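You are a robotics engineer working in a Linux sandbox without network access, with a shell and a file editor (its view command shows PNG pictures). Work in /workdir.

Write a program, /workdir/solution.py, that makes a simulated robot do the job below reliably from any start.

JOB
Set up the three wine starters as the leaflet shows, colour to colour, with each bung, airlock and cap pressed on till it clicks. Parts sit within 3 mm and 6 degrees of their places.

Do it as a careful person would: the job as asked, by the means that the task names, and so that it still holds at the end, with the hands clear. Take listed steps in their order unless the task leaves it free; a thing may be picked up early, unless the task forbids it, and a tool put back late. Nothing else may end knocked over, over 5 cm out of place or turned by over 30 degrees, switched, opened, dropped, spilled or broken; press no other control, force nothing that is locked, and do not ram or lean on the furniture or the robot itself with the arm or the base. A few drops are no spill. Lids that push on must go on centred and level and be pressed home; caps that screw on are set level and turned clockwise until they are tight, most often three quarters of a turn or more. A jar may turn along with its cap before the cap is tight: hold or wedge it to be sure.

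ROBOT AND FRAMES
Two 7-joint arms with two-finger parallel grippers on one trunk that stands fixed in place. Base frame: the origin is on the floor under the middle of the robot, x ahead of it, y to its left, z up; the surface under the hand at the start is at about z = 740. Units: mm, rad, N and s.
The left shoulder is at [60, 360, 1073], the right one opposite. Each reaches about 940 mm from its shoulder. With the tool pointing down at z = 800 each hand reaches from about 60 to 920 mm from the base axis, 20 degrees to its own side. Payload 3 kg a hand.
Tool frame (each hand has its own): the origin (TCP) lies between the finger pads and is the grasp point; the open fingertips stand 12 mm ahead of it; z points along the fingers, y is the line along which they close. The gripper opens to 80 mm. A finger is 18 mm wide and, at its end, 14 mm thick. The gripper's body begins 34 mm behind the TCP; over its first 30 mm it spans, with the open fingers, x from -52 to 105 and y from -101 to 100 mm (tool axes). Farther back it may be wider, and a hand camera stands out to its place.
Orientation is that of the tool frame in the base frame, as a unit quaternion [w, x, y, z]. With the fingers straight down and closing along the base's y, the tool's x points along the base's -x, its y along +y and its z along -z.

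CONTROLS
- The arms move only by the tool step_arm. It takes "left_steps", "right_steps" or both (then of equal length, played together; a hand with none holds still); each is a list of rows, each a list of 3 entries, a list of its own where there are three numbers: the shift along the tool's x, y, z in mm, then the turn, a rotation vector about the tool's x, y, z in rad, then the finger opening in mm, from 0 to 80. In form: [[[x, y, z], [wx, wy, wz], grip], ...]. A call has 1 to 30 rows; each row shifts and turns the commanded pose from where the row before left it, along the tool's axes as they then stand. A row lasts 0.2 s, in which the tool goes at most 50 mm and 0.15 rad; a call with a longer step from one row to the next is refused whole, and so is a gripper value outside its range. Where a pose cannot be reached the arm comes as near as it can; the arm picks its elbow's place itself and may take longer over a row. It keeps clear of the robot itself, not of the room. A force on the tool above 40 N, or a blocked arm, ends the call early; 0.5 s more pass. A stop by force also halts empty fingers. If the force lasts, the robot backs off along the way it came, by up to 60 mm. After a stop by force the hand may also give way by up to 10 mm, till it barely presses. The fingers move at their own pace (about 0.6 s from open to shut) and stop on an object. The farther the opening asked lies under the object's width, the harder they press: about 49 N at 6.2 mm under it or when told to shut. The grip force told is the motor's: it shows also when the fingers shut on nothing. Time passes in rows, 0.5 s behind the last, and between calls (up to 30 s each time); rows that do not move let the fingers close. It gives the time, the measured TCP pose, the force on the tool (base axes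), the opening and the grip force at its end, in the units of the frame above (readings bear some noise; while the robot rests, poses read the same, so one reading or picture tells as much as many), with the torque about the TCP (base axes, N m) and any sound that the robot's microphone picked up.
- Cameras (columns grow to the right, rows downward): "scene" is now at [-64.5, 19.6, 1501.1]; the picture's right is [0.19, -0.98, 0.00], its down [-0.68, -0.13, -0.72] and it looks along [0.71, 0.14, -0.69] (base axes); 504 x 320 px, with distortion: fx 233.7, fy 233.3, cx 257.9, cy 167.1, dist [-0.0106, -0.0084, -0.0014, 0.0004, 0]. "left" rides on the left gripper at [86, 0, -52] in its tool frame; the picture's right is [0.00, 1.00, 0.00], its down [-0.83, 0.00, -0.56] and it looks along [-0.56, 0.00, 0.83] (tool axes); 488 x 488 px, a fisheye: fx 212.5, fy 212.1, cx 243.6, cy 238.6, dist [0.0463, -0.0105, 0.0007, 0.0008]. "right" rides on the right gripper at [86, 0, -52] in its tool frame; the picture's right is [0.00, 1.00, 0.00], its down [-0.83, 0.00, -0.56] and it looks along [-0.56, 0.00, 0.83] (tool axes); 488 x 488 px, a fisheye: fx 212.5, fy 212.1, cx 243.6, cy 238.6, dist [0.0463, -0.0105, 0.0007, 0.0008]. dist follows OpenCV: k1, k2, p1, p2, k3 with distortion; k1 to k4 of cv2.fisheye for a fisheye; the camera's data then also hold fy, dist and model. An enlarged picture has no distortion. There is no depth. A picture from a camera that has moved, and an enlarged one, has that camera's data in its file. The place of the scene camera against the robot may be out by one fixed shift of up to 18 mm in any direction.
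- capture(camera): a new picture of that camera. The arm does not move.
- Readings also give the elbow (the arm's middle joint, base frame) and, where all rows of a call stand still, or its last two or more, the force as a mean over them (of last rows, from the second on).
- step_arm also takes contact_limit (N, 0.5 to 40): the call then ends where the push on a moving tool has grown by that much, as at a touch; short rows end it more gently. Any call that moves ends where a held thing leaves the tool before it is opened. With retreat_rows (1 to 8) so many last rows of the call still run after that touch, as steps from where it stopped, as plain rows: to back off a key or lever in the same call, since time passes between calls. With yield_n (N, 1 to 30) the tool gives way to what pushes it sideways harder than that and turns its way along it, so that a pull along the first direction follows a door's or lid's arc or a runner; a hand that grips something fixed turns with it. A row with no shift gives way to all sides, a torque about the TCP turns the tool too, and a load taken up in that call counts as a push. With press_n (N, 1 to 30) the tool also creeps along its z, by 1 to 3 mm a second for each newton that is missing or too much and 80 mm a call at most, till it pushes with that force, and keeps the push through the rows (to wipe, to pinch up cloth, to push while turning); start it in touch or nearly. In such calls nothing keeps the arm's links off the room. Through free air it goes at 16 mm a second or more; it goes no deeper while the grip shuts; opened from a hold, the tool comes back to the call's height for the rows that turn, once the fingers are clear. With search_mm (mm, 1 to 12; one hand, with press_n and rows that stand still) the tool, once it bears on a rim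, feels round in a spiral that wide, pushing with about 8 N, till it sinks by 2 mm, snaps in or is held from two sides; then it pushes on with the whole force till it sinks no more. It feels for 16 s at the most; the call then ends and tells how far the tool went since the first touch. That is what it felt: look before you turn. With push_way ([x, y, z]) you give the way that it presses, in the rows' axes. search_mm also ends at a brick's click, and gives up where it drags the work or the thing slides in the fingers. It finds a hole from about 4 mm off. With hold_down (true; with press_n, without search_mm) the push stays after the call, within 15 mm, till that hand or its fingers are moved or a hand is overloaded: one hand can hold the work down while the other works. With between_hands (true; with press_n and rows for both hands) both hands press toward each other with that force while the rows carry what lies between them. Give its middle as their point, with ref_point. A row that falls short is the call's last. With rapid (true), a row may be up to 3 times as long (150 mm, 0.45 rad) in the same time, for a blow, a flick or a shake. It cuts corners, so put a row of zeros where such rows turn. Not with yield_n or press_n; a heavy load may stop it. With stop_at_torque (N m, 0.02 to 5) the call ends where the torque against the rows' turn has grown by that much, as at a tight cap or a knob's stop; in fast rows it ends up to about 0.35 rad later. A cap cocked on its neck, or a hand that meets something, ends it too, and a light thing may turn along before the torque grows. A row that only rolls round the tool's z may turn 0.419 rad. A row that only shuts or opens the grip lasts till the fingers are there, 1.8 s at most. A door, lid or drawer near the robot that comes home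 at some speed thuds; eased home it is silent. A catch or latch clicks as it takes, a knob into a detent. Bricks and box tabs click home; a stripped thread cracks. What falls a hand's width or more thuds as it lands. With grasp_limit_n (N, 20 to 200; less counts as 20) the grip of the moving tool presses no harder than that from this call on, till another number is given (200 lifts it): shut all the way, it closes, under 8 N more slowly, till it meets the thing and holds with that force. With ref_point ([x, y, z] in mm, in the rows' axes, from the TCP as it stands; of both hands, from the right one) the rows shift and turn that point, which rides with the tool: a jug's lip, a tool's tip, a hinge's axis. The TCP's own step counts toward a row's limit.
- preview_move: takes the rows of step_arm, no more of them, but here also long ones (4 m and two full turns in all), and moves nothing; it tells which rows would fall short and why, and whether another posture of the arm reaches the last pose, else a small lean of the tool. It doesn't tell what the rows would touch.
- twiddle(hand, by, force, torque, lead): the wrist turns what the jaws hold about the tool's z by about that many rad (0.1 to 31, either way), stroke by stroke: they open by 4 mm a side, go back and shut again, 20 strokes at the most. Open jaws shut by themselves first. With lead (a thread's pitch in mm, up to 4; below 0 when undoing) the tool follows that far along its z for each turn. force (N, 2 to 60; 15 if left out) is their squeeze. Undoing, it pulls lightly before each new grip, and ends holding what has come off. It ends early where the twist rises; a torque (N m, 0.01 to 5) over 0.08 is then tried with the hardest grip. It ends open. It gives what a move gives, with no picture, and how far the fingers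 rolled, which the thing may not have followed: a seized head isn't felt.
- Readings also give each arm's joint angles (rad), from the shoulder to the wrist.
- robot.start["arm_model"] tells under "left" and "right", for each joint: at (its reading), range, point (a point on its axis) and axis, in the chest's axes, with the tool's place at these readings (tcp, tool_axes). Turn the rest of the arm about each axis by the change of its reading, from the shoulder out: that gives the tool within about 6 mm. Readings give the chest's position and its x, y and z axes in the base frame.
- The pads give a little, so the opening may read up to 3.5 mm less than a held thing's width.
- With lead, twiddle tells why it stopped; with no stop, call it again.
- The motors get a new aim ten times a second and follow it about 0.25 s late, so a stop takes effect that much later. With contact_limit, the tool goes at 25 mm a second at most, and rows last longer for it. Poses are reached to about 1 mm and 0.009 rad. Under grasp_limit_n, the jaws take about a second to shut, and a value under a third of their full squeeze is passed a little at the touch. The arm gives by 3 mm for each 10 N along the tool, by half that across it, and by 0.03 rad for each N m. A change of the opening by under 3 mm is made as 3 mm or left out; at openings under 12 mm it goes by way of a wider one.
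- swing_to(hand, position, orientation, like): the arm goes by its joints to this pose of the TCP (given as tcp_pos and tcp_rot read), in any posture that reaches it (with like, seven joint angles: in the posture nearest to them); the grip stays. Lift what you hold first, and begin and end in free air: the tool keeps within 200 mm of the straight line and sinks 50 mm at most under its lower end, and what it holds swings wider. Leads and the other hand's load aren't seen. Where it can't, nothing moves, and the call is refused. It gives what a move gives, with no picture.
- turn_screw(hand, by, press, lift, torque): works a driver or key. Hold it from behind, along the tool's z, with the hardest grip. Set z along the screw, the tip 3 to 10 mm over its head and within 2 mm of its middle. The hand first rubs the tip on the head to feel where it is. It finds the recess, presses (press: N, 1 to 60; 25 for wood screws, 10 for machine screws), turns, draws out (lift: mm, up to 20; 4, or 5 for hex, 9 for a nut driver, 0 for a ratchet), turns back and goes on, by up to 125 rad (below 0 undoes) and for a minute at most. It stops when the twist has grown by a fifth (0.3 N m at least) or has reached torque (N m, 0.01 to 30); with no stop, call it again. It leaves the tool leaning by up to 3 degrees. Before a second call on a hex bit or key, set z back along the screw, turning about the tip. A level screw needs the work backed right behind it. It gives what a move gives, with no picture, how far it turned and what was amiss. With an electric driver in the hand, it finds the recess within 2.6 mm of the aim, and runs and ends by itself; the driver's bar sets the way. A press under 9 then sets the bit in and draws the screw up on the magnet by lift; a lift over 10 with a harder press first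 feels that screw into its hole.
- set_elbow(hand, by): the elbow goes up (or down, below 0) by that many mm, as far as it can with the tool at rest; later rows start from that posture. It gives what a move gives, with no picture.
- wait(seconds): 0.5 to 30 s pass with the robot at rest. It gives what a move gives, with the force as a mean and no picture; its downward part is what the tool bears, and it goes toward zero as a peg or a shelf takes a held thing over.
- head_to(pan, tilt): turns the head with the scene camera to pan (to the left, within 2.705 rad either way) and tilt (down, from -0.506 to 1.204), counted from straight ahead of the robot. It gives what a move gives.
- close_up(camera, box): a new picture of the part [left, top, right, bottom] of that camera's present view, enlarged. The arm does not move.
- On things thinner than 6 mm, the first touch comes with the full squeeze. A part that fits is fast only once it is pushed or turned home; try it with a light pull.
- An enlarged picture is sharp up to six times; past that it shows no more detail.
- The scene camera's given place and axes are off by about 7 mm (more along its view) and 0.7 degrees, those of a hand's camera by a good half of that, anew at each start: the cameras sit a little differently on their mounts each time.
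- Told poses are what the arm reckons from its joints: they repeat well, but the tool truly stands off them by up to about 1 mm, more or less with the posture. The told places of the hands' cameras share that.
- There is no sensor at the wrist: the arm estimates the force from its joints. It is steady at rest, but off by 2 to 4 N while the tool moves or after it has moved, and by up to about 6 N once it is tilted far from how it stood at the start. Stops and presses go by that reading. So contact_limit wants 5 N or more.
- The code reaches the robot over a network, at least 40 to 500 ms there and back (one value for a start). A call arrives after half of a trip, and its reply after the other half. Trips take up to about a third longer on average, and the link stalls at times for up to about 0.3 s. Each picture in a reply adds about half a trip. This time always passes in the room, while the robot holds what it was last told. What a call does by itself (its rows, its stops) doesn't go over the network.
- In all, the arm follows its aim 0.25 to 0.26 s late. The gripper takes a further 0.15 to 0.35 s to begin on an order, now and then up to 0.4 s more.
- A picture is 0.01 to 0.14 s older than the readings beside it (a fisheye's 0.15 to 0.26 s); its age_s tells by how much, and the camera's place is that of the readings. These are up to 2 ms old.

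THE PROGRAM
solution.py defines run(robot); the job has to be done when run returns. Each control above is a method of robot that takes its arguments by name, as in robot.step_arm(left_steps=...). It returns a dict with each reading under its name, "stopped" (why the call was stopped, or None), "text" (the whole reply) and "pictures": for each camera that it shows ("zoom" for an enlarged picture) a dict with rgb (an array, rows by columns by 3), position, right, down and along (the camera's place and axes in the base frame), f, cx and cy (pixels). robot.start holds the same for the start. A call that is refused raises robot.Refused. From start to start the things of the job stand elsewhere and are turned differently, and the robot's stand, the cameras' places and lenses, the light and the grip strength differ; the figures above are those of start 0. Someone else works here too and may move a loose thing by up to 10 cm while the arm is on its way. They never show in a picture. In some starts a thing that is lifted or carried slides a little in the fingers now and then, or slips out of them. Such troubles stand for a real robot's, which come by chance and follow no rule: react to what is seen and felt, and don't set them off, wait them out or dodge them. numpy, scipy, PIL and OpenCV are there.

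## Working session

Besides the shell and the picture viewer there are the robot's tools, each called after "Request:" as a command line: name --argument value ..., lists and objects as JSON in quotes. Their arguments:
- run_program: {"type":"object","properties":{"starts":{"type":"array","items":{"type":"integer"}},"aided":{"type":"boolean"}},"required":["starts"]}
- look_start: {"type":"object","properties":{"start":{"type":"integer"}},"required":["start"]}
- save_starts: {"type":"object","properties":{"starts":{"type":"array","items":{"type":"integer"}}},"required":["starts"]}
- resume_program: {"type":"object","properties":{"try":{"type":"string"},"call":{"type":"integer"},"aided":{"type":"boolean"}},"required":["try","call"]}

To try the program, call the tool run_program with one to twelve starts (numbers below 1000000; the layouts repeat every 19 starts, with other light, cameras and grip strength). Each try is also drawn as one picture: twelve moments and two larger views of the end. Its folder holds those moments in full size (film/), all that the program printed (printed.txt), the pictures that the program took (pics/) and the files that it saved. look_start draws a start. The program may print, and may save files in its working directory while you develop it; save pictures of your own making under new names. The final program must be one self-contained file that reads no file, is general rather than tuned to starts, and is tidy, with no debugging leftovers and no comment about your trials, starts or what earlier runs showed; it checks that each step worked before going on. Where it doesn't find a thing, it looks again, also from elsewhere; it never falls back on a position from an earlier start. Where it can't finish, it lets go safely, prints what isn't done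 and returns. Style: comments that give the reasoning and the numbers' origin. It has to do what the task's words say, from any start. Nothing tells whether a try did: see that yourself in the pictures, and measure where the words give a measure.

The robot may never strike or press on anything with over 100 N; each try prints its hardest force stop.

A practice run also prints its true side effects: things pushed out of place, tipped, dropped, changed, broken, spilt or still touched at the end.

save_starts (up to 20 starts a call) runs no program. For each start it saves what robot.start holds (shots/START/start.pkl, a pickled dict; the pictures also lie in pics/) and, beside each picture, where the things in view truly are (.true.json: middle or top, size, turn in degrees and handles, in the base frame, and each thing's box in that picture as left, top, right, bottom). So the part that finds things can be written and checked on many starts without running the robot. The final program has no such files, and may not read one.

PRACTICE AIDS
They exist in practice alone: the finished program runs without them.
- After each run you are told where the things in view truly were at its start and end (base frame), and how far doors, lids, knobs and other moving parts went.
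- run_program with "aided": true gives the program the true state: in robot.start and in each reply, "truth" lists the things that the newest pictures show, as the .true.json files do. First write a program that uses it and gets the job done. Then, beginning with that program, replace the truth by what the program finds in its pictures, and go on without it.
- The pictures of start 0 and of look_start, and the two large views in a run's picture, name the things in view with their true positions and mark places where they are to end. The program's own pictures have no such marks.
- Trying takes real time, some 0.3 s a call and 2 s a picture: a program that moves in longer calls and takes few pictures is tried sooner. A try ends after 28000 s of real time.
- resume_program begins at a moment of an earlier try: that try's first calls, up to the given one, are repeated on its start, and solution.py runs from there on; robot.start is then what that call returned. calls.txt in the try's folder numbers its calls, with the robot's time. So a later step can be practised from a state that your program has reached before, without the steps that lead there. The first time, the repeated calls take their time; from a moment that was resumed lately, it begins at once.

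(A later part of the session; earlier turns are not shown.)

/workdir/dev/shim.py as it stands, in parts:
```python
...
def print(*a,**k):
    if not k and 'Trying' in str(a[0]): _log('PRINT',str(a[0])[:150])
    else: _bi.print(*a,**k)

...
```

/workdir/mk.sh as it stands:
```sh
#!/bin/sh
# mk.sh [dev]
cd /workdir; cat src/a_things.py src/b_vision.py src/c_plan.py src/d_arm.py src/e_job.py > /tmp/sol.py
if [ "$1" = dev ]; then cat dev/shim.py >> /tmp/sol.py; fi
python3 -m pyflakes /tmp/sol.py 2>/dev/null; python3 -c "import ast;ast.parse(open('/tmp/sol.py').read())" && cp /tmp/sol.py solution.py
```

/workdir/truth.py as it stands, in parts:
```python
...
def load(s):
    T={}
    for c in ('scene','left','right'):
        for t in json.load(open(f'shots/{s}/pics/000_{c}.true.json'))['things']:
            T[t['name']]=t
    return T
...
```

Request:
resume_program --try "040_start63" --call 203

```text
start 63: the program ran to its end; ended at 341 s after 0 calls; force stops 1, the hardest at 40 N; side effects: ys lock red is still touched; picture: runs/043_start63/film.png
truly, at the start (base frame, mm): bottle warming block middle [595.0, 72.0, 770.0], turned -8.0 degrees; damson starter bottle middle [482.0, 475.0, 800.0], turned 178.0 degrees; elderflower starter bottle middle [463.0, 332.0, 800.0], turned -7.0 degrees; bilberry starter bottle middle [786.0, 304.0, 800.0], turned 157.0 degrees; dial thermometer middle [785.0, -247.0, 758.0], turned 65.0 degrees; red bung middle [656.0, -173.0, 779.0], turned -70.0 degrees; red airlock middle [691.0, -105.0, 799.0], turned -70.0 degrees; red airlock cap middle [455.0, 222.0, 748.0], turned -11.0 degrees; yellow bung middle [621.0, -75.0, 779.0], turned -70.0 degrees; yellow airlock middle [708.0, -154.0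, 799.0], turned -70.0 degrees; yellow airlock cap middle [601.0, 507.0, 748.0], turned 175.0 degrees; blue bung middle [638.0, -124.0, 779.0], turned -70.0 degrees; blue airlock middle [674.0, -56.0, 799.0], turned -70.0 degrees; blue airlock cap middle [565.0, 221.0, 748.0], turned 179.0 degrees; draining block middle [673.0, -139.0, 760.0], turned -70.0 degrees
truly, at the end (base frame, mm): bottle warming block middle [595.0, 72.0, 770.0], turned -8.0 degrees; damson starter bottle middle [492.0, 85.0, 824.0], turned -172.0 degrees; elderflower starter bottle middle [576.0, 74.0, 824.0], turned 23.0 degrees; bilberry starter bottle middle [660.0, 63.0, 824.0], turned 157.0 degrees; dial thermometer middle [785.0, -247.0, 758.0], turned 65.0 degrees; red bung middle [492.0, 85.0, 884.0], turned 72.0 degrees; red airlock middle [492.0, 85.0, 917.0], turned 49.0 degrees; red airlock cap middle [455.0, 222.0, 748.0], turned -11.0 degrees; yellow bung middle [576.0, 74.0, 884.0], turned -18.0 degrees; yellow airlock middle [576.0, 74.0, 916.0], turned 50.0 degrees; yellow airlock cap middle [601.0, 507.0, 748.0], turned 175.0 degrees; blue bung middle [660.0, 63.0, 884.0], turned 90.0 degrees; blue airlock middle [674.0, -56.0, 799.0], turned -70.0 degrees; blue airlock cap middle [565.0, 221.0, 748.0], turned 179.0 degrees; draining block middle [674.0, -139.0, 760.0], turned -70.0 degrees
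{'stopped': "stopped in row 9 (right hand): the force on the tool changed by as much as was asked; the commanded pose now lies on the row's line, as far along as the tool got", 'time': 341.1, 'left_tcp_pos': [400.4, 500.0, 1080.1], 'left_wrist_force': [1.2, 1.5, 1.5], 'left_grip_force': 0.1, 'right_tcp_pos': [492.3, 85.6, 940.0], 'right_wrist_force': [-0.2, 1.9, 0.8], 'right_grip_force': 39.6}
time: 341.1
left_tcp_pos: [400.4, 500.0, 1080.1]
left_tcp_rot: [0.001, -0.001, 1.0, 0.001]
left_wrist_force: [1.2, 1.5, 1.5]
left_torque: [-0.25, 0.15, -0.38]
left_grip_width: 46.4
left_grip_force: 0.1
left_joint angles: [-0.072, -0.595, -0.29, 2.597, -0.18, 1.124, -0.234]
left_elbow: [-53.0, 375.0, 1378.7]
right_tcp_pos: [492.3, 85.6, 940.0]
right_tcp_rot: [0.024, 0.962, 0.257, -0.088]
right_wris
```

```bash
cd /workdir && cp /tmp/final_040.py solution.py && awk 'NR>=290{printf "%s:%s:%s ",$1,$2,substr($4,1,2)}' runs/041_start63/calls.txt; echo; ls runs/041_start63/pics | tail -90 | grep png | tr '\n' ' '; echo; ls runs/040_start66/pics | grep -c png; grep -n "THERMOMETER" src/a_things.py src/c_plan.py
```

```text
290:472.1:st 291:473.5:st 292:473.6:ca 293:473.7:cl 294:482.8:st 295:483.8:st 296:487.2:st 297:489.2:st 298:489.3:ca 299:489.4:cl 300:490.5:st 301:493.9:st 302:493.9:ca 303:494.1:cl 304:495.8:st 305:502.2:st 306:504.4:st 307:508.7:st 308:509.9:st 309:511.3:st 310:514.9:st 311:516.7:st 312:516.8:ca 313:516.9:cl 314:523.5:st 315:525.3:st 316:525.4:ca 317:525.5:cl 318:534.1:st 319:536.9:st 320:538.7:st 321:538.8:ca 322:538.9:cl 323:545.5:st 324:546.3:st 325:548.1:st 326:548.2:ca 327:548.3:cl 328:557.9:st 329:559.9:st 330:560.0:ca 331:560.1:cl 332:561.2:st 333:564.6:st 334:564.6:ca 335:564.8:cl 336:566.6:st 337:568.2:st 338:569.6:st 339:576.4:st 340:577.6:st 341:579.4:st 342:579.4:ca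 343:579.6:cl 344:585.8:st 345:587.6:st 346:587.7:ca 347:587.8:cl 348:596.2:st 349:598.0:st 350:598.1:ca 351:598.2:cl 352:604.9:st 353:606.6:st 354:606.7:ca 355:606.8:cl 356:615.2:st 357:618.0:st 358:619.8:st 359:619.9:ca 360:620.0:cl 361:626.7:st 362:627.5:st 363:629.2:st 364:629.3:ca 365:629.4:cl 366:641.5:st 367:643.5:st 368:643.6:ca 369:643.7:cl 370:644.8:st 371:648.2:st 372:648.3:ca 373:648.4:cl 374:649.7:st 375:651.2:st 376:652.2:st 377:656.6:st 378:658.4:st 379:658.5:ca 380:658.6:cl 381:665.2:st 382:667.0:st 383:667.1:ca 384:667.2:cl 385:675.8:st 386:678.6:st 387:680.4:st 388:680.5:ca 389:680.6:cl 390:687.2:st 391:688.0:st 392:689.8:st 393:689.9:ca 394:690.0:cl 395:701.5:st 396:703.5:st 397:703.5:ca 398:703.6:cl 399:704.8:st 400:708.1:st 401:708.2:ca 402:708.3:cl 403:709.6:st 404:715.1:st 405:717.2:st 406:722.0:st 407:723.0:st 408:724.3:st 409:728.9:st 410:730.7:st 411:730.8:ca 412:730.9:cl 413:737.2:st 414:739.0:st 415:739.0:ca 416:739.2:cl 417:747.9:st 418:750.4:st 419:752.2:st 420:752.3:ca 421:752.4:cl 422:759.1:st 423:759.9:st 424:761.6:st 425:761.7:ca 426:761.9:cl 427:770.6:st 428:772.8:st 429:772.9:ca 430:773.0:cl 431:774.1:st 432:777.5:st 433:777.6:ca 434:777.7:cl 435:779.5:st 436:786.1:st 437:790.5:st 438:792.5:st 439:792.5:ca 440:792.7:cl 441:793.9:st 442:794.0:ca 443:794.1:cl 444:795.2:st 445:799.3:st 446:800.9:st 447:802.3:st 448:802.3:ca 449:802.5:cl 450:809.2:st 451:810.0:st 452:811.0:st 
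383_zoom.png 386_right.png 387_zoom.png 391_right.png 392_zoom.png 395_right.png 396_zoom.png 400_right.png 401_zoom.png 405_right.png 406_zoom.png 410_right.png 411_zoom.png 414_right.png 415_zoom.png 421_right.png 422_zoom.png 425_right.png 426_zoom.png 431_right.png 432_zoom.png 436_right.png 437_zoom.png 440_right.png 441_zoom.png 444_right.png 445_zoom.png 455_right.png 456_zoom.png 459_right.png 460_zoom.png 464_right.png 465_zoom.png 470_right.png 471_zoom.png 474_right.png 475_zoom.png 478_right.png 479_zoom.png 484_right.png 485_zoom.png 487_right.png 488_zoom.png 494_right.png 495_zoom.png 
165
src/a_things.py:147:THERMOMETER = Kind(
src/a_things.py:154:STEPS = (*STACK, THERMOMETER)
src/c_plan.py:164:    if body.kind is THERMOMETER or body.kind is CAP and np.sin(body.lean) > 0.2:
src/c_plan.py:167:    if body.kind is THERMOMETER:      # or on the dial's faces
```

```bash
cd /workdir && cat > solution.py <<'E'
def run(robot):
    s = robot.start
    print({k: v for k, v in s.items() if k in ("time", "stopped", "heard") or "force" in k or "tcp_pos" in k})
E
sed -n 140,156p src/a_things.py; sed -n 120,200p src/c_plan.py; ls runs/041_start63/pics | grep png | sed -n 125,200p | tr '\n' ' '; python3 - <<'E'
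import json,glob
for f in sorted(glob.glob('/workdir/runs/041_start63/pics/*_right.json'))[-34:]:
    d=json.load(open(f)); print(f[-14:],d.get('position'),d.get('time'))
E
```

```text
    found_at=20, seat=137, entry=20, bands=[(46, 78, 30)], leans=(np.pi / 2,))
CAP = Kind(
    "cap",
    [(0, 11), (15.5, 11, COLOURED), (15.5, 0, COLOURED), (18.5, 0, COLOURED), (18.5, 14.5, COLOURED),
     (17, 16, COLOURED), (0, 16, COLOURED)],
    hull=[(18.5, 0, 16)],
    seat=204, entry=11, bands=[(0, 16, 37)], leans=(0.0, np.pi / 2, np.pi))
THERMOMETER = Kind(
    "thermometer",
    [(0, 0), (1, 0, STEEL), (2.2, 4, STEEL), (2.2, 34, STEEL), (15.7, 34, STEEL), (17.7, 36, STEEL),
     (17.7, 48, STEEL), (0, 48, STEEL)],
    hull=[(2.5, 0, 34), (18, 34, 48)],
    seat=26, entry=34, bands=[(34, 48, 36), (4, 33, 5)], leans=(1.15, 1.61, np.pi))
STACK = (BOTTLE, BUNG, AIRLOCK, CAP)
STEPS = (*STACK, THERMOMETER)
CLICKING = (BUNG, AIRLOCK, CAP)

SPINS = np.radians(np.arange(0, 360, 10))         # round the part's axis
MOST_TILT = np.radians(56)                        # beyond it the wrist comes down among the things
SPARE = 10.0                                      # how much wider than a part the fingers open


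@dataclass
class Grip:
    """A way to hold a part, whatever the spin round its axis."""
    turn: np.ndarray         # the tool's axes in the part's frame
    height: float            # where along the part's axis the TCP is
    width: float
    back: float = 0.0        # how far short of that axis it stays

    def pose(self, body, spin):
        R = body.R @ frame(spin) @ self.turn
        return body.point(self.height) - self.back * R[:, 2], R

    def cost(self, camera):
        """From near the part's axis the camera sees neither its lean nor its place; short of it, the hold is poor."""
        return 0.06 * max(55 - norm((self.turn @ camera)[:2]), 0) + 0.5 * (self.back > 0)

    def fits(self, kind):
        """Whether all of the hand but the pads keeps clear of the part itself."""
        for points, margin in ((HAND_POINTS, 8), (finger_points(self.width + 2), 0)):
            x, y, z = ((points - [0, 0, self.back]) @ self.turn.T + self.height * UP).T
            for radius, low, high in kind.hull:
                if ((np.hypot(x, y) < radius + margin) & (z > low - margin) & (z < high + margin)).any():
                    return False
        return True


def grips_for(body):
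    """Grips across each band, as deep as the pads' corners (12 ahead, 9 aside) can go with 2 mm to spare."""
    slants = SLANTS[SLANTS < 0.3] if GLASS in body.kind.looks else SLANTS      # else the camera looks through the glass
    depths = 12 * np.abs(np.cos(slants)) + 9 * np.abs(np.sin(slants)) + 2
    back = 3.0 if body.kind is AIRLOCK and body.lean > 0.2 else 0.0      # or the pads' corners would meet the table
    grips = [Grip(turn, high - depth if body.lean > 2.4 else low + depth, width, back)
             for low, high, width in body.kind.bands for turn, depth in zip(tool_axes(0, slants), depths)]
    if body.is_fallen_bottle:
        # A fallen bottle whose neck is out of reach is first moved by its belly.
        # Near the belly's ends the hand has room to tilt.
        grips += [Grip(turn, height, 2 * BOTTLE.radius, 4)
                  for turn in tool_axes(0, SLANTS) for height in (12, 28, 45, 60, 75)]
    low, high, width = body.kind.bands[0]
    if body.kind is THERMOMETER or body.kind is CAP and np.sin(body.lean) > 0.2:
        # Where something stands close to a disc on its edge: with the pads past its lower face.
        grips += [Grip(turn, height, width) for turn in tool_axes(0, SLANTS) for height in (low + 2, low + 7)]
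    if body.kind is THERMOMETER:      # or on the dial's faces
        grips += [Grip(rot([side * np.pi / 2, 0, 0]), (low + high) / 2, high - low, width / 2) for side in (-1, 1)]
    return [grip for grip in grips if grip.fits(body.kind)]


def rate_grips(linkage, bodies, grips, relief):
    """For each of bodies and each of grips: the cost of holding it so with the best spin, and that spin."""
    turns, heights, widths, backs = (np.array([getattr(grip, name) for grip in grips])
                                     for name in ("turn", "height", "width", "back"))
    turns = frame(SPINS) @ turns[:, None]
    axes, ends = np.array([body.R for body in bodies]), np.array([body.p for body in bodies])
    rises = np.einsum("bi,gsij->bgsj", axes[:, 2], turns)      # how much each tool axis points up
    level = (np.abs(rises[..., 1]) < 0.05) | (np.abs(turns[..., 2, 1]) > 0.5)      # or on the dial's faces
    usable = np.argwhere(level & (rises[..., 2] < -np.cos(MOST_TILT)))
    cost = np.full(level.shape, np.inf)
    for first in range(0, len(usable), 2000):
        b, g, s = usable[first:first + 2000].T
        R = axes[b] @ turns[g, s]
        p = ends[b] + heights[g, None] * axes[b, :, 2] - backs[g, None] * R[:, :, 2]
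        cost[b, g, s] = linkage.cost(p, R, widths[g] + SPARE, relief)
    return cost.min(-1), SPINS[cost.argmin(-1)]


@dataclass
class Move:
    """One arm takes a part with one grip and sets it down at a place."""
    cost: float = np.inf
    part: Body = None
    arm: object = None
    grip: Grip = None
    take_spin: float = 0.0
    put_spin: float = 0.0
    place: Body = None

355_zoom.png 360_right.png 361_zoom.png 365_right.png 366_zoom.png 369_right.png 370_zoom.png 373_right.png 374_zoom.png 382_right.png 383_zoom.png 386_right.png 387_zoom.png 391_right.png 392_zoom.png 395_right.png 396_zoom.png 400_right.png 401_zoom.png 405_right.png 406_zoom.png 410_right.png 411_zoom.png 414_right.png 415_zoom.png 421_right.png 422_zoom.png 425_right.png 426_zoom.png 431_right.png 432_zoom.png 436_right.png 437_zoom.png 440_right.png 441_zoom.png 444_right.png 445_zoom.png 455_right.png 456_zoom.png 459_right.png 460_zoom.png 464_right.png 465_zoom.png 470_right.png 471_zoom.png 474_right.png 475_zoom.png 478_right.png 479_zoom.png 484_right.png 485_zoom.png 487_right.png 488_zoom.png 494_right.png 495_zoom.png 270_right.json [397.5, 156.3, 806.4] None
275_right.json [404.3, 84.6, 1041.3] None
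283_right.json [403.2, 85.0, 1054.7] None
335_right.json [689.5, -200.6, 859.4] None
339_right.json [689.4, -200.7, 813.5] None
350_right.json [564.3, -491.3, 941.8] None
354_right.json [580.1, -319.5, 942.1] None
360_right.json [733.5, -428.4, 942.6] None
365_right.json [493.8, -391.4, 942.7] None
369_right.json [709.5, -385.9, 900.2] None
373_right.json [710.6, -385.7, 853.7] None
382_right.json [563.8, -462.3, 942.7] None
386_right.json [564.9, -291.4, 942.6] None
391_right.json [554.1, -516.8, 941.7] None
395_right.json [568.9, -345.2, 941.9] None
400_right.json [732.8, -457.1, 942.8] None
405_right.json [493.1, -418.8, 941.9] None
410_right.json [757.2, -537.4, 801.3] None
414_right.json [756.6, -536.7, 757.0] None
421_right.json [564.0, -517.5, 941.3] None
425_right.json [578.4, -345.3, 942.5] None
431_right.json [744.4, -455.0, 942.3] None
436_right.json [504.6, -415.7, 942.5] None
440_right.json [701.6, -545.8, 801.9] None
444_right.json [702.4, -544.0, 756.6] None
455_right.json [551.8, -539.5, 941.7] None
459_right.json [582.2, -371.1, 942.4] None
464_right.json [734.4, -499.6, 941.9] None
470_right.json [503.0, -427.7, 941.8] None
474_right.json [711.9, -462.0, 899.6] None
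478_right.json [712.7, -461.8, 854.9] None
484_right.json [766.5, -45.3, 838.4] None
487_right.json [766.1, -41.5, 839.6] None
494_right.json [764.8, -43.0, 829.3] None
```

Request:
resume_program --try "040_start63" --call 165

```text
start 63: the program ran to its end; ended at 277 s after 0 calls; force stops 1, the hardest at 40 N; side effects: none; picture: runs/044_start63/film.png
truly, at the start (base frame, mm): bottle warming block middle [595.0, 72.0, 770.0], turned -8.0 degrees; damson starter bottle middle [482.0, 475.0, 800.0], turned 178.0 degrees; elderflower starter bottle middle [463.0, 332.0, 800.0], turned -7.0 degrees; bilberry starter bottle middle [786.0, 304.0, 800.0], turned 157.0 degrees; dial thermometer middle [785.0, -247.0, 758.0], turned 65.0 degrees; red bung middle [656.0, -173.0, 779.0], turned -70.0 degrees; red airlock middle [691.0, -105.0, 799.0], turned -70.0 degrees; red airlock cap middle [455.0, 222.0, 748.0], turned -11.0 degrees; yellow bung middle [621.0, -75.0, 779.0], turned -70.0 degrees; yellow airlock middle [708.0, -154.0, 799.0], turned -70.0 degrees; yellow airlock cap middle [601.0, 507.0, 748.0], turned 175.0 degrees; blue bung middle [638.0, -124.0, 779.0], turned -70.0 degrees; blue airlock middle [674.0, -56.0, 799.0], turned -70.0 degrees; blue airlock cap middle [565.0, 221.0, 748.0], turned 179.0 degrees; draining block middle [673.0, -139.0, 760.0], turned -70.0 degrees
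truly, at the end (base frame, mm): bottle warming block middle [595.0, 72.0, 770.0], turned -8.0 degrees; damson starter bottle middle [492.0, 86.0, 824.0], turned -172.0 degrees; elderflower starter bottle middle [577.0, 74.0, 824.0], turned 23.0 degrees; bilberry starter bottle middle [660.0, 63.0, 824.0], turned 157.0 degrees; dial thermometer middle [785.0, -247.0, 758.0], turned 65.0 degrees; red bung middle [492.0, 86.0, 884.0], turned 72.0 degrees; red airlock middle [691.0, -105.0, 799.0], turned -70.0 degrees; red airlock cap middle [455.0, 222.0, 748.0], turned -11.0 degrees; yellow bung middle [577.0, 74.0, 884.0], turned -19.0 degrees; yellow airlock middle [709.0, -154.0, 799.0], turned -70.0 degrees; yellow airlock cap middle [601.0, 507.0, 748.0], turned 175.0 degrees; blue bung middle [660.0, 63.0, 884.0], turned 90.0 degrees; blue airlock middle [674.0, -56.0, 799.0], turned -70.0 degrees; blue airlock cap middle [565.0, 221.0, 748.0], turned 179.0 degrees; draining block middle [674.0, -139.0, 760.0], turned -70.0 degrees; leaflet middle [947.0, 139.0, 873.0], turned -88.0 degrees
{'stopped': None, 'time': 276.9, 'left_tcp_pos': [400.4, 499.9, 1080.0], 'left_wrist_force': [1.1, 1.7, 1.3], 'left_grip_force': 0.1, 'right_tcp_pos': [659.4, 63.1, 942.0], 'right_wrist_force': [1.0, 0.4, -2.6], 'right_grip_force': 0.1}
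```

```bash
cd /workdir && python3 - <<'E'
from PIL import Image
d='runs/041_start63/pics/'
fs=['373_right','374_zoom','414_right','415_zoom','444_right','445_zoom','478_right','479_zoom']
W=400
im=Image.new('RGB',(W*4,W*2))
for i,f in enumerate(fs):
    im.paste(Image.open(d+f+'.png').convert('RGB').resize((W,W)),((i//2)*W,(i%2)*W))
im.save('/tmp/m63.png')
E
```

```text
(no output)
```

View /tmp/m63.png

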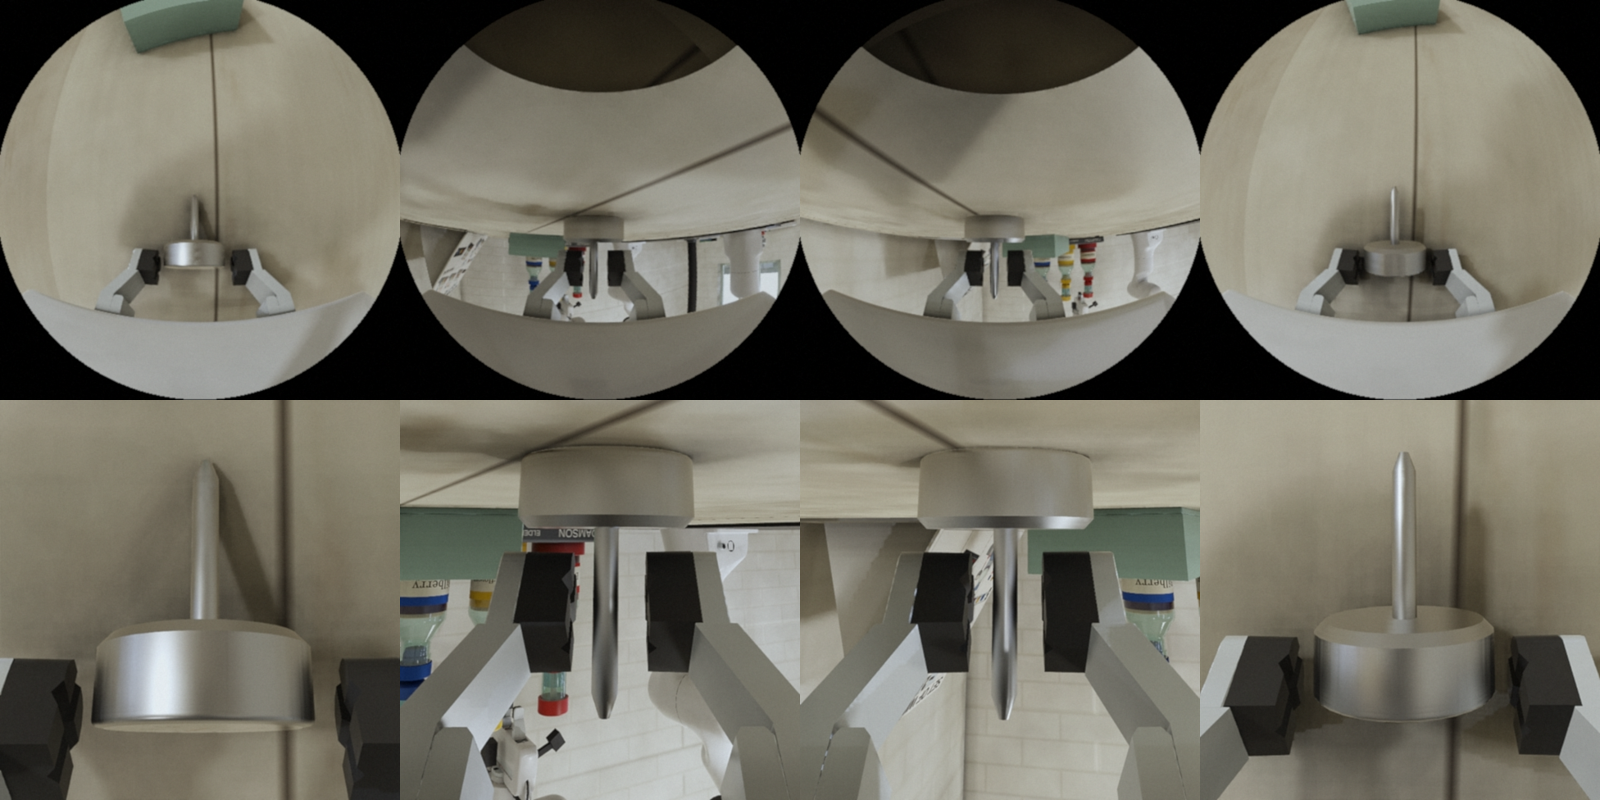

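Request:
resume_program --try "040_start63" --call 139

```text
start 63: the program ran to its end; ended at 241 s after 0 calls; force stops 1, the hardest at 40 N; side effects: ys bung red is still touched; picture: runs/045_start63/film.png
truly, at the start (base frame, mm): bottle warming block middle [595.0, 72.0, 770.0], turned -8.0 degrees; damson starter bottle middle [482.0, 475.0, 800.0], turned 178.0 degrees; elderflower starter bottle middle [463.0, 332.0, 800.0], turned -7.0 degrees; bilberry starter bottle middle [786.0, 304.0, 800.0], turned 157.0 degrees; dial thermometer middle [785.0, -247.0, 758.0], turned 65.0 degrees; red bung middle [656.0, -173.0, 779.0], turned -70.0 degrees; red airlock middle [691.0, -105.0, 799.0], turned -70.0 degrees; red airlock cap middle [455.0, 222.0, 748.0], turned -11.0 degrees; yellow bung middle [621.0, -75.0, 779.0], turned -70.0 degrees; yellow airlock middle [708.0, -154.0, 799.0], turned -70.0 degrees; yellow airlock cap middle [601.0, 507.0, 748.0], turned 175.0 degrees; blue bung middle [638.0, -124.0, 779.0], turned -70.0 degrees; blue airlock middle [674.0, -56.0, 799.0], turned -70.0 degrees; blue airlock cap middle [565.0, 221.0, 748.0], turned 179.0 degrees; draining block middle [673.0, -139.0, 760.0], turned -70.0 degrees
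truly, at the end (base frame, mm): bottle warming block middle [595.0, 72.0, 770.0], turned -8.0 degrees; damson starter bottle middle [491.0, 84.0, 824.0], turned -172.0 degrees; elderflower starter bottle middle [577.0, 74.0, 824.0], turned 23.0 degrees; bilberry starter bottle middle [661.0, 63.0, 824.0], turned 158.0 degrees; dial thermometer middle [785.0, -247.0, 758.0], turned 65.0 degrees; red bung middle [490.0, 84.0, 885.0], turned 71.0 degrees; red airlock middle [691.0, -105.0, 799.0], turned -70.0 degrees; red airlock cap middle [455.0, 222.0, 748.0], turned -11.0 degrees; yellow bung middle [577.0, 74.0, 884.0], turned -19.0 degrees; yellow airlock middle [708.0, -154.0, 799.0], turned -70.0 degrees; yellow airlock cap middle [601.0, 507.0, 748.0], turned 175.0 degrees; blue bung middle [638.0, -124.0, 779.0], turned -70.0 degrees; blue airlock middle [674.0, -56.0, 799.0], turned -70.0 degrees; blue airlock cap middle [565.0, 221.0, 748.0], turned 179.0 degrees; draining block middle [673.0, -139.0, 760.0], turned -70.0 degrees
{'stopped': "stopped in row 12 (right hand): the force on the tool changed by as much as was asked; the commanded pose now lies on the row's line, as far along as the tool got", 'time': 241.2, 'left_tcp_pos': [400.4, 500.0, 1080.1], 'left_wrist_force': [0.9, 0.6, 1.9], 'left_grip_force': 0.1, 'right_tcp_pos': [491.9, 84.6, 903.3], 'right_wrist_force': [1.5, 1.8, -0.2], 'right_grip_force': 39.6}
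```

Request:
resume_program --try "040_start63" --call 117

```text
start 63: the program ran to its end; ended at 204 s after 0 calls; force stops 1, the hardest at 40 N; side effects: ys bung yellow is still touched; picture: runs/046_start63/film.png
truly, at the start (base frame, mm): bottle warming block middle [595.0, 72.0, 770.0], turned -8.0 degrees; damson starter bottle middle [482.0, 475.0, 800.0], turned 178.0 degrees; elderflower starter bottle middle [463.0, 332.0, 800.0], turned -7.0 degrees; bilberry starter bottle middle [786.0, 304.0, 800.0], turned 157.0 degrees; dial thermometer middle [785.0, -247.0, 758.0], turned 65.0 degrees; red bung middle [656.0, -173.0, 779.0], turned -70.0 degrees; red airlock middle [691.0, -105.0, 799.0], turned -70.0 degrees; red airlock cap middle [455.0, 222.0, 748.0], turned -11.0 degrees; yellow bung middle [621.0, -75.0, 779.0], turned -70.0 degrees; yellow airlock middle [708.0, -154.0, 799.0], turned -70.0 degrees; yellow airlock cap middle [601.0, 507.0, 748.0], turned 175.0 degrees; blue bung middle [638.0, -124.0, 779.0], turned -70.0 degrees; blue airlock middle [674.0, -56.0, 799.0], turned -70.0 degrees; blue airlock cap middle [565.0, 221.0, 748.0], turned 179.0 degrees; draining block middle [673.0, -139.0, 760.0], turned -70.0 degrees
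truly, at the end (base frame, mm): bottle warming block middle [595.0, 72.0, 770.0], turned -8.0 degrees; damson starter bottle middle [492.0, 85.0, 824.0], turned -172.0 degrees; elderflower starter bottle middle [576.0, 73.0, 824.0], turned 23.0 degrees; bilberry starter bottle middle [661.0, 63.0, 824.0], turned 158.0 degrees; dial thermometer middle [785.0, -247.0, 758.0], turned 65.0 degrees; red bung middle [656.0, -173.0, 779.0], turned -70.0 degrees; red airlock middle [691.0, -105.0, 799.0], turned -70.0 degrees; red airlock cap middle [455.0, 222.0, 748.0], turned -11.0 degrees; yellow bung middle [576.0, 72.0, 885.0], turned -19.0 degrees; yellow airlock middle [708.0, -154.0, 799.0], turned -70.0 degrees; yellow airlock cap middle [601.0, 507.0, 748.0], turned 175.0 degrees; blue bung middle [638.0, -124.0, 779.0], turned -70.0 degrees; blue airlock middle [674.0, -56.0, 799.0], turned -70.0 degrees; blue airlock cap middle [565.0, 221.0, 748.0], turned 179.0 degrees; draining block middle [673.0, -139.0, 760.0], turned -70.0 degrees; leaflet middle [947.0, 139.0, 873.0], turned -88.0 degrees
{'stopped': "stopped in row 11 (left hand): the force on the tool changed by as much as was asked; the commanded pose now lies on the row's line, as far along as the tool got", 'time': 204.3, 'left_tcp_pos': [577.5, 72.0, 899.8], 'left_wrist_force': [1.0, 1.6, 2.1], 'left_grip_force': 39.2, 'right_tcp_pos': [400.2, -500.0, 1080.1], 'right_wrist_force': [1.6, -0.2, 0.4], 'right_grip_force': 0.1}
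```

Request:
resume_program --try "040_start63" --call 59

```text
start 63: the program ran to its end; ended at 123 s after 0 calls; force stops 0; side effects: ys bottle blue is still touched; picture: runs/047_start63/film.png
truly, at the start (base frame, mm): bottle warming block middle [595.0, 72.0, 770.0], turned -8.0 degrees; damson starter bottle middle [482.0, 475.0, 800.0], turned 178.0 degrees; elderflower starter bottle middle [463.0, 332.0, 800.0], turned -7.0 degrees; bilberry starter bottle middle [786.0, 304.0, 800.0], turned 157.0 degrees; dial thermometer middle [785.0, -247.0, 758.0], turned 65.0 degrees; red bung middle [656.0, -173.0, 779.0], turned -70.0 degrees; red airlock middle [691.0, -105.0, 799.0], turned -70.0 degrees; red airlock cap middle [455.0, 222.0, 748.0], turned -11.0 degrees; yellow bung middle [621.0, -75.0, 779.0], turned -70.0 degrees; yellow airlock middle [708.0, -154.0, 799.0], turned -70.0 degrees; yellow airlock cap middle [601.0, 507.0, 748.0], turned 175.0 degrees; blue bung middle [638.0, -124.0, 779.0], turned -70.0 degrees; blue airlock middle [674.0, -56.0, 799.0], turned -70.0 degrees; blue airlock cap middle [565.0, 221.0, 748.0], turned 179.0 degrees; draining block middle [673.0, -139.0, 760.0], turned -70.0 degrees
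truly, at the end (base frame, mm): bottle warming block middle [595.0, 72.0, 770.0], turned -8.0 degrees; damson starter bottle middle [482.0, 475.0, 800.0], turned 178.0 degrees; elderflower starter bottle middle [463.0, 332.0, 800.0], turned -7.0 degrees; bilberry starter bottle middle [661.0, 63.0, 860.0], turned 157.0 degrees; dial thermometer middle [785.0, -247.0, 758.0], turned 65.0 degrees; red bung middle [656.0, -173.0, 779.0], turned -70.0 degrees; red airlock middle [691.0, -105.0, 799.0], turned -70.0 degrees; red airlock cap middle [455.0, 222.0, 748.0], turned -11.0 degrees; yellow bung middle [621.0, -75.0, 779.0], turned -70.0 degrees; yellow airlock middle [708.0, -154.0, 799.0], turned -70.0 degrees; yellow airlock cap middle [601.0, 507.0, 748.0], turned 175.0 degrees; blue bung middle [638.0, -124.0, 779.0], turned -70.0 degrees; blue airlock middle [674.0, -56.0, 799.0], turned -70.0 degrees; blue airlock cap middle [565.0, 221.0, 748.0], turned 179.0 degrees; draining block middle [673.0, -139.0, 760.0], turned -70.0 degrees; leaflet middle [947.0, 139.0, 873.0], turned -88.0 degrees
{'stopped': None, 'time': 122.9, 'left_tcp_pos': [661.1, 62.7, 912.4], 'left_wrist_force': [1.3, 0.8, -1.8], 'left_grip_force': 39.2, 'right_tcp_pos': [400.2, -500.0, 1080.1], 'right_wrist_force': [0.6, 0.6, -0.4], 'right_grip_force': 0.1}
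```

Request:
resume_program --try "040_start63" --call 79

```text
start 63: the program ran to its end; ended at 154 s after 0 calls; force stops 0; side effects: ys bottle red is still touched; picture: runs/048_start63/film.png
truly, at the start (base frame, mm): bottle warming block middle [595.0, 72.0, 770.0], turned -8.0 degrees; damson starter bottle middle [482.0, 475.0, 800.0], turned 178.0 degrees; elderflower starter bottle middle [463.0, 332.0, 800.0], turned -7.0 degrees; bilberry starter bottle middle [786.0, 304.0, 800.0], turned 157.0 degrees; dial thermometer middle [785.0, -247.0, 758.0], turned 65.0 degrees; red bung middle [656.0, -173.0, 779.0], turned -70.0 degrees; red airlock middle [691.0, -105.0, 799.0], turned -70.0 degrees; red airlock cap middle [455.0, 222.0, 748.0], turned -11.0 degrees; yellow bung middle [621.0, -75.0, 779.0], turned -70.0 degrees; yellow airlock middle [708.0, -154.0, 799.0], turned -70.0 degrees; yellow airlock cap middle [601.0, 507.0, 748.0], turned 175.0 degrees; blue bung middle [638.0, -124.0, 779.0], turned -70.0 degrees; blue airlock middle [674.0, -56.0, 799.0], turned -70.0 degrees; blue airlock cap middle [565.0, 221.0, 748.0], turned 179.0 degrees; draining block middle [673.0, -139.0, 760.0], turned -70.0 degrees
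truly, at the end (base frame, mm): bottle warming block middle [595.0, 72.0, 770.0], turned -8.0 degrees; damson starter bottle middle [493.0, 84.0, 824.0], turned -172.0 degrees; elderflower starter bottle middle [463.0, 332.0, 800.0], turned -7.0 degrees; bilberry starter bottle middle [661.0, 63.0, 824.0], turned 158.0 degrees; dial thermometer middle [785.0, -247.0, 758.0], turned 65.0 degrees; red bung middle [656.0, -173.0, 779.0], turned -70.0 degrees; red airlock middle [691.0, -105.0, 799.0], turned -70.0 degrees; red airlock cap middle [455.0, 222.0, 748.0], turned -11.0 degrees; yellow bung middle [621.0, -75.0, 779.0], turned -70.0 degrees; yellow airlock middle [708.0, -154.0, 799.0], turned -70.0 degrees; yellow airlock cap middle [601.0, 507.0, 748.0], turned 175.0 degrees; blue bung middle [638.0, -124.0, 779.0], turned -70.0 degrees; blue airlock middle [674.0, -56.0, 799.0], turned -70.0 degrees; blue airlock cap middle [565.0, 221.0, 748.0], turned 179.0 degrees; draining block middle [673.0, -139.0, 760.0], turned -70.0 degrees
{'stopped': "stopped in row 13 (left hand): the force on the tool changed by as much as was asked; the commanded pose now lies on the row's line, as far along as the tool got", 'time': 153.8, 'left_tcp_pos': [492.8, 83.6, 877.1], 'left_wrist_force': [-2.3, 2.7, -1.8], 'left_grip_force': 39.2, 'right_tcp_pos': [400.2, -500.1, 1080.1], 'right_wrist_force': [0.0, 1.4, -1.1], 'right_grip_force': 0.1}
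```

Request:
resume_program --try "040_start63" --call 102

```text
start 63: the program ran to its end; ended at 180 s after 0 calls; force stops 1, the hardest at 40 N; side effects: none; picture: runs/049_start63/film.png
truly, at the start (base frame, mm): bottle warming block middle [595.0, 72.0, 770.0], turned -8.0 degrees; damson starter bottle middle [482.0, 475.0, 800.0], turned 178.0 degrees; elderflower starter bottle middle [463.0, 332.0, 800.0], turned -7.0 degrees; bilberry starter bottle middle [786.0, 304.0, 800.0], turned 157.0 degrees; dial thermometer middle [785.0, -247.0, 758.0], turned 65.0 degrees; red bung middle [656.0, -173.0, 779.0], turned -70.0 degrees; red airlock middle [691.0, -105.0, 799.0], turned -70.0 degrees; red airlock cap middle [455.0, 222.0, 748.0], turned -11.0 degrees; yellow bung middle [621.0, -75.0, 779.0], turned -70.0 degrees; yellow airlock middle [708.0, -154.0, 799.0], turned -70.0 degrees; yellow airlock cap middle [601.0, 507.0, 748.0], turned 175.0 degrees; blue bung middle [638.0, -124.0, 779.0], turned -70.0 degrees; blue airlock middle [674.0, -56.0, 799.0], turned -70.0 degrees; blue airlock cap middle [565.0, 221.0, 748.0], turned 179.0 degrees; draining block middle [673.0, -139.0, 760.0], turned -70.0 degrees
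truly, at the end (base frame, mm): bottle warming block middle [595.0, 72.0, 770.0], turned -8.0 degrees; damson starter bottle middle [492.0, 85.0, 824.0], turned -172.0 degrees; elderflower starter bottle middle [576.0, 74.0, 824.0], turned 19.0 degrees; bilberry starter bottle middle [661.0, 63.0, 824.0], turned 158.0 degrees; dial thermometer middle [785.0, -247.0, 758.0], turned 65.0 degrees; red bung middle [656.0, -173.0, 779.0], turned -70.0 degrees; red airlock middle [691.0, -105.0, 799.0], turned -70.0 degrees; red airlock cap middle [455.0, 222.0, 748.0], turned -11.0 degrees; yellow bung middle [621.0, -75.0, 779.0], turned -70.0 degrees; yellow airlock middle [708.0, -154.0, 799.0], turned -70.0 degrees; yellow airlock cap middle [601.0, 507.0, 748.0], turned 175.0 degrees; blue bung middle [638.0, -124.0, 779.0], turned -70.0 degrees; blue airlock middle [674.0, -56.0, 799.0], turned -70.0 degrees; blue airlock cap middle [565.0, 221.0, 748.0], turned 179.0 degrees; draining block middle [673.0, -139.0, 760.0], turned -70.0 degrees; leaflet middle [947.0, 139.0, 873.0], turned -88.0 degrees
{'stopped': None, 'time': 180.0, 'left_tcp_pos': [575.7, 71.7, 923.7], 'left_wrist_force': [1.2, 0.8, 2.5], 'left_grip_force': 0.1, 'right_tcp_pos': [400.1, -500.1, 1080.1], 'right_wrist_force': [-0.3, 1.0, -0.5], 'right_grip_force': 0.0}
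```

```bash
cd /workdir && cat > solution.py <<'E'
def run(robot):
    s = robot.start
    print({k: v for k, v in s.items() if k in ("time", "stopped", "heard") or k.startswith("left") and ("force" in k or "tcp" in k or "torque" in k)})
E
```

```text
(no output)
```

Request:
resume_program --try "040_start63" --call 98

```text
start 63: the program ran to its end; ended at 177 s after 0 calls; force stops 1, the hardest at 40 N; side effects: ys bottle yellow is still touched; picture: runs/050_start63/film.png
truly, at the start (base frame, mm): bottle warming block middle [595.0, 72.0, 770.0], turned -8.0 degrees; damson starter bottle middle [482.0, 475.0, 800.0], turned 178.0 degrees; elderflower starter bottle middle [463.0, 332.0, 800.0], turned -7.0 degrees; bilberry starter bottle middle [786.0, 304.0, 800.0], turned 157.0 degrees; dial thermometer middle [785.0, -247.0, 758.0], turned 65.0 degrees; red bung middle [656.0, -173.0, 779.0], turned -70.0 degrees; red airlock middle [691.0, -105.0, 799.0], turned -70.0 degrees; red airlock cap middle [455.0, 222.0, 748.0], turned -11.0 degrees; yellow bung middle [621.0, -75.0, 779.0], turned -70.0 degrees; yellow airlock middle [708.0, -154.0, 799.0], turned -70.0 degrees; yellow airlock cap middle [601.0, 507.0, 748.0], turned 175.0 degrees; blue bung middle [638.0, -124.0, 779.0], turned -70.0 degrees; blue airlock middle [674.0, -56.0, 799.0], turned -70.0 degrees; blue airlock cap middle [565.0, 221.0, 748.0], turned 179.0 degrees; draining block middle [673.0, -139.0, 760.0], turned -70.0 degrees
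truly, at the end (base frame, mm): bottle warming block middle [595.0, 72.0, 770.0], turned -8.0 degrees; damson starter bottle middle [492.0, 85.0, 824.0], turned -172.0 degrees; elderflower starter bottle middle [576.0, 73.0, 824.0], turned 22.0 degrees; bilberry starter bottle middle [661.0, 63.0, 824.0], turned 158.0 degrees; dial thermometer middle [785.0, -247.0, 758.0], turned 65.0 degrees; red bung middle [656.0, -173.0, 779.0], turned -70.0 degrees; red airlock middle [691.0, -105.0, 799.0], turned -70.0 degrees; red airlock cap middle [455.0, 222.0, 748.0], turned -11.0 degrees; yellow bung middle [621.0, -75.0, 779.0], turned -70.0 degrees; yellow airlock middle [708.0, -154.0, 799.0], turned -70.0 degrees; yellow airlock cap middle [601.0, 507.0, 748.0], turned 175.0 degrees; blue bung middle [638.0, -124.0, 779.0], turned -70.0 degrees; blue airlock middle [674.0, -56.0, 799.0], turned -70.0 degrees; blue airlock cap middle [565.0, 221.0, 748.0], turned 179.0 degrees; draining block middle [673.0, -139.0, 760.0], turned -70.0 degrees; leaflet middle [947.0, 139.0, 873.0], turned -88.0 degrees
{'stopped': "stopped in row 12 (left hand): the force on the tool changed by as much as was asked; the commanded pose now lies on the row's line, as far along as the tool got", 'time': 177.3, 'left_tcp_pos': [575.9, 72.1, 879.0], 'left_tcp_rot': [0.01, 0.965, 0.259, -0.036], 'left_wrist_force': [0.7, 1.7, -1.3], 'left_torque': [-0.01, 0.13, -0.04], 'left_grip_force': 39.2}
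```

Request:
resume_program --try "040_start63" --call 97

```text
start 63: the program ran to its end; ended at 174 s after 0 calls; force stops 1, the hardest at 40 N; side effects: ys bottle yellow is still touched; picture: runs/051_start63/film.png
truly, at the start (base frame, mm): bottle warming block middle [595.0, 72.0, 770.0], turned -8.0 degrees; damson starter bottle middle [482.0, 475.0, 800.0], turned 178.0 degrees; elderflower starter bottle middle [463.0, 332.0, 800.0], turned -7.0 degrees; bilberry starter bottle middle [786.0, 304.0, 800.0], turned 157.0 degrees; dial thermometer middle [785.0, -247.0, 758.0], turned 65.0 degrees; red bung middle [656.0, -173.0, 779.0], turned -70.0 degrees; red airlock middle [691.0, -105.0, 799.0], turned -70.0 degrees; red airlock cap middle [455.0, 222.0, 748.0], turned -11.0 degrees; yellow bung middle [621.0, -75.0, 779.0], turned -70.0 degrees; yellow airlock middle [708.0, -154.0, 799.0], turned -70.0 degrees; yellow airlock cap middle [601.0, 507.0, 748.0], turned 175.0 degrees; blue bung middle [638.0, -124.0, 779.0], turned -70.0 degrees; blue airlock middle [674.0, -56.0, 799.0], turned -70.0 degrees; blue airlock cap middle [565.0, 221.0, 748.0], turned 179.0 degrees; draining block middle [673.0, -139.0, 760.0], turned -70.0 degrees
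truly, at the end (base frame, mm): bottle warming block middle [595.0, 72.0, 770.0], turned -8.0 degrees; damson starter bottle middle [492.0, 85.0, 824.0], turned -172.0 degrees; elderflower starter bottle middle [575.0, 74.0, 859.0], turned 22.0 degrees; bilberry starter bottle middle [661.0, 63.0, 824.0], turned 158.0 degrees; dial thermometer middle [785.0, -247.0, 758.0], turned 65.0 degrees; red bung middle [656.0, -173.0, 779.0], turned -70.0 degrees; red airlock middle [691.0, -105.0, 799.0], turned -70.0 degrees; red airlock cap middle [455.0, 222.0, 748.0], turned -11.0 degrees; yellow bung middle [621.0, -75.0, 779.0], turned -70.0 degrees; yellow airlock middle [708.0, -154.0, 799.0], turned -70.0 degrees; yellow airlock cap middle [601.0, 507.0, 748.0], turned 175.0 degrees; blue bung middle [638.0, -124.0, 779.0], turned -70.0 degrees; blue airlock middle [674.0, -56.0, 799.0], turned -70.0 degrees; blue airlock cap middle [565.0, 221.0, 748.0], turned 179.0 degrees; draining block middle [673.0, -139.0, 760.0], turned -70.0 degrees; leaflet middle [947.0, 139.0, 873.0], turned -88.0 degrees
{'stopped': None, 'time': 174.2, 'left_tcp_pos': [574.8, 73.6, 914.0], 'left_tcp_rot': [0.012, 0.965, 0.259, -0.037], 'left_wrist_force': [1.9, 0.0, -2.6], 'left_torque': [0.15, 0.33, -0.1], 'left_grip_force': 39.2}
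```

Request:
resume_program --try "040_start63" --call 89

```text
start 63: the program ran to its end; ended at 166 s after 0 calls; force stops 0; side effects: none; picture: runs/052_start63/film.png
truly, at the start (base frame, mm): bottle warming block middle [595.0, 72.0, 770.0], turned -8.0 degrees; damson starter bottle middle [482.0, 475.0, 800.0], turned 178.0 degrees; elderflower starter bottle middle [463.0, 332.0, 800.0], turned -7.0 degrees; bilberry starter bottle middle [786.0, 304.0, 800.0], turned 157.0 degrees; dial thermometer middle [785.0, -247.0, 758.0], turned 65.0 degrees; red bung middle [656.0, -173.0, 779.0], turned -70.0 degrees; red airlock middle [691.0, -105.0, 799.0], turned -70.0 degrees; red airlock cap middle [455.0, 222.0, 748.0], turned -11.0 degrees; yellow bung middle [621.0, -75.0, 779.0], turned -70.0 degrees; yellow airlock middle [708.0, -154.0, 799.0], turned -70.0 degrees; yellow airlock cap middle [601.0, 507.0, 748.0], turned 175.0 degrees; blue bung middle [638.0, -124.0, 779.0], turned -70.0 degrees; blue airlock middle [674.0, -56.0, 799.0], turned -70.0 degrees; blue airlock cap middle [565.0, 221.0, 748.0], turned 179.0 degrees; draining block middle [673.0, -139.0, 760.0], turned -70.0 degrees
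truly, at the end (base frame, mm): bottle warming block middle [595.0, 72.0, 770.0], turned -8.0 degrees; damson starter bottle middle [492.0, 85.0, 824.0], turned -172.0 degrees; elderflower starter bottle middle [463.0, 332.0, 800.0], turned -7.0 degrees; bilberry starter bottle middle [661.0, 63.0, 824.0], turned 158.0 degrees; dial thermometer middle [785.0, -247.0, 758.0], turned 65.0 degrees; red bung middle [656.0, -173.0, 779.0], turned -70.0 degrees; red airlock middle [691.0, -105.0, 799.0], turned -70.0 degrees; red airlock cap middle [455.0, 222.0, 748.0], turned -11.0 degrees; yellow bung middle [621.0, -75.0, 779.0], turned -70.0 degrees; yellow airlock middle [708.0, -154.0, 799.0], turned -70.0 degrees; yellow airlock cap middle [601.0, 507.0, 748.0], turned 175.0 degrees; blue bung middle [638.0, -124.0, 779.0], turned -70.0 degrees; blue airlock middle [674.0, -56.0, 799.0], turned -70.0 degrees; blue airlock cap middle [565.0, 221.0, 748.0], turned 179.0 degrees
{'stopped': None, 'time': 166.1, 'left_tcp_pos': [462.9, 331.4, 854.4], 'left_tcp_rot': [0.001, 0.999, 0.002, -0.044], 'left_wrist_force': [1.2, 0.6, -0.2], 'left_torque': [-0.22, 0.15, -0.2], 'left_grip_force': 0.2}
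```

Request:
resume_program --try "040_start63" --call 92

```text
start 63: the program ran to its end; ended at 167 s after 0 calls; force stops 1, the hardest at 40 N; side effects: ys bottle yellow is still touched; picture: runs/053_start63/film.png
truly, at the start (base frame, mm): bottle warming block middle [595.0, 72.0, 770.0], turned -8.0 degrees; damson starter bottle middle [482.0, 475.0, 800.0], turned 178.0 degrees; elderflower starter bottle middle [463.0, 332.0, 800.0], turned -7.0 degrees; bilberry starter bottle middle [786.0, 304.0, 800.0], turned 157.0 degrees; dial thermometer middle [785.0, -247.0, 758.0], turned 65.0 degrees; red bung middle [656.0, -173.0, 779.0], turned -70.0 degrees; red airlock middle [691.0, -105.0, 799.0], turned -70.0 degrees; red airlock cap middle [455.0, 222.0, 748.0], turned -11.0 degrees; yellow bung middle [621.0, -75.0, 779.0], turned -70.0 degrees; yellow airlock middle [708.0, -154.0, 799.0], turned -70.0 degrees; yellow airlock cap middle [601.0, 507.0, 748.0], turned 175.0 degrees; blue bung middle [638.0, -124.0, 779.0], turned -70.0 degrees; blue airlock middle [674.0, -56.0, 799.0], turned -70.0 degrees; blue airlock cap middle [565.0, 221.0, 748.0], turned 179.0 degrees; draining block middle [673.0, -139.0, 760.0], turned -70.0 degrees
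truly, at the end (base frame, mm): bottle warming block middle [595.0, 72.0, 770.0], turned -8.0 degrees; damson starter bottle middle [492.0, 85.0, 824.0], turned -172.0 degrees; elderflower starter bottle middle [463.0, 331.0, 800.0], turned -8.0 degrees; bilberry starter bottle middle [661.0, 63.0, 824.0], turned 158.0 degrees; dial thermometer middle [785.0, -247.0, 758.0], turned 65.0 degrees; red bung middle [656.0, -173.0, 779.0], turned -70.0 degrees; red airlock middle [691.0, -105.0, 799.0], turned -70.0 degrees; red airlock cap middle [455.0, 222.0, 748.0], turned -11.0 degrees; yellow bung middle [621.0, -75.0, 779.0], turned -70.0 degrees; yellow airlock middle [708.0, -154.0, 799.0], turned -70.0 degrees; yellow airlock cap middle [601.0, 507.0, 748.0], turned 175.0 degrees; blue bung middle [638.0, -124.0, 779.0], turned -70.0 degrees; blue airlock middle [674.0, -56.0, 799.0], turned -70.0 degrees; blue airlock cap middle [565.0, 221.0, 748.0], turned 179.0 degrees
{'stopped': 'stopped in row 1 (left hand): the force on the tool passed its limit at 40 N (the readings are from after the stop); the commanded pose is now the measured one', 'time': 167.4, 'left_tcp_pos': [463.1, 330.7, 854.9], 'left_tcp_rot': [0.002, 0.999, 0.001, -0.044], 'left_wrist_force': [0.2, 1.0, 2.4], 'left_mean force': [0.92, 0.84, 1.58], 'left_torque': [-0.19, 0.01, -0.31], 'left_grip_force': 40.2}
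```

```bash
cd /workdir && ls runs/040_start63/pics | grep png | sed -n 28,56p | tr '\n' ' '
```

```text
077_left.png 078_zoom.png 082_left.png 083_zoom.png 086_left.png 087_zoom.png 092_left.png 093_zoom.png 099_left.png 100_zoom.png 103_left.png 104_zoom.png 108_left.png 109_zoom.png 114_left.png 115_zoom.png 120_left.png 121_zoom.png 125_left.png 126_zoom.png 129_left.png 130_zoom.png 135_left.png 136_zoom.png 142_left.png 143_zoom.png 149_right.png 150_zoom.png 154_right.png 
```

```bash
cd /workdir && ./mk.sh && cmp solution.py runs/040_start59/solution.py && echo SAME
```

```text
SAME
```

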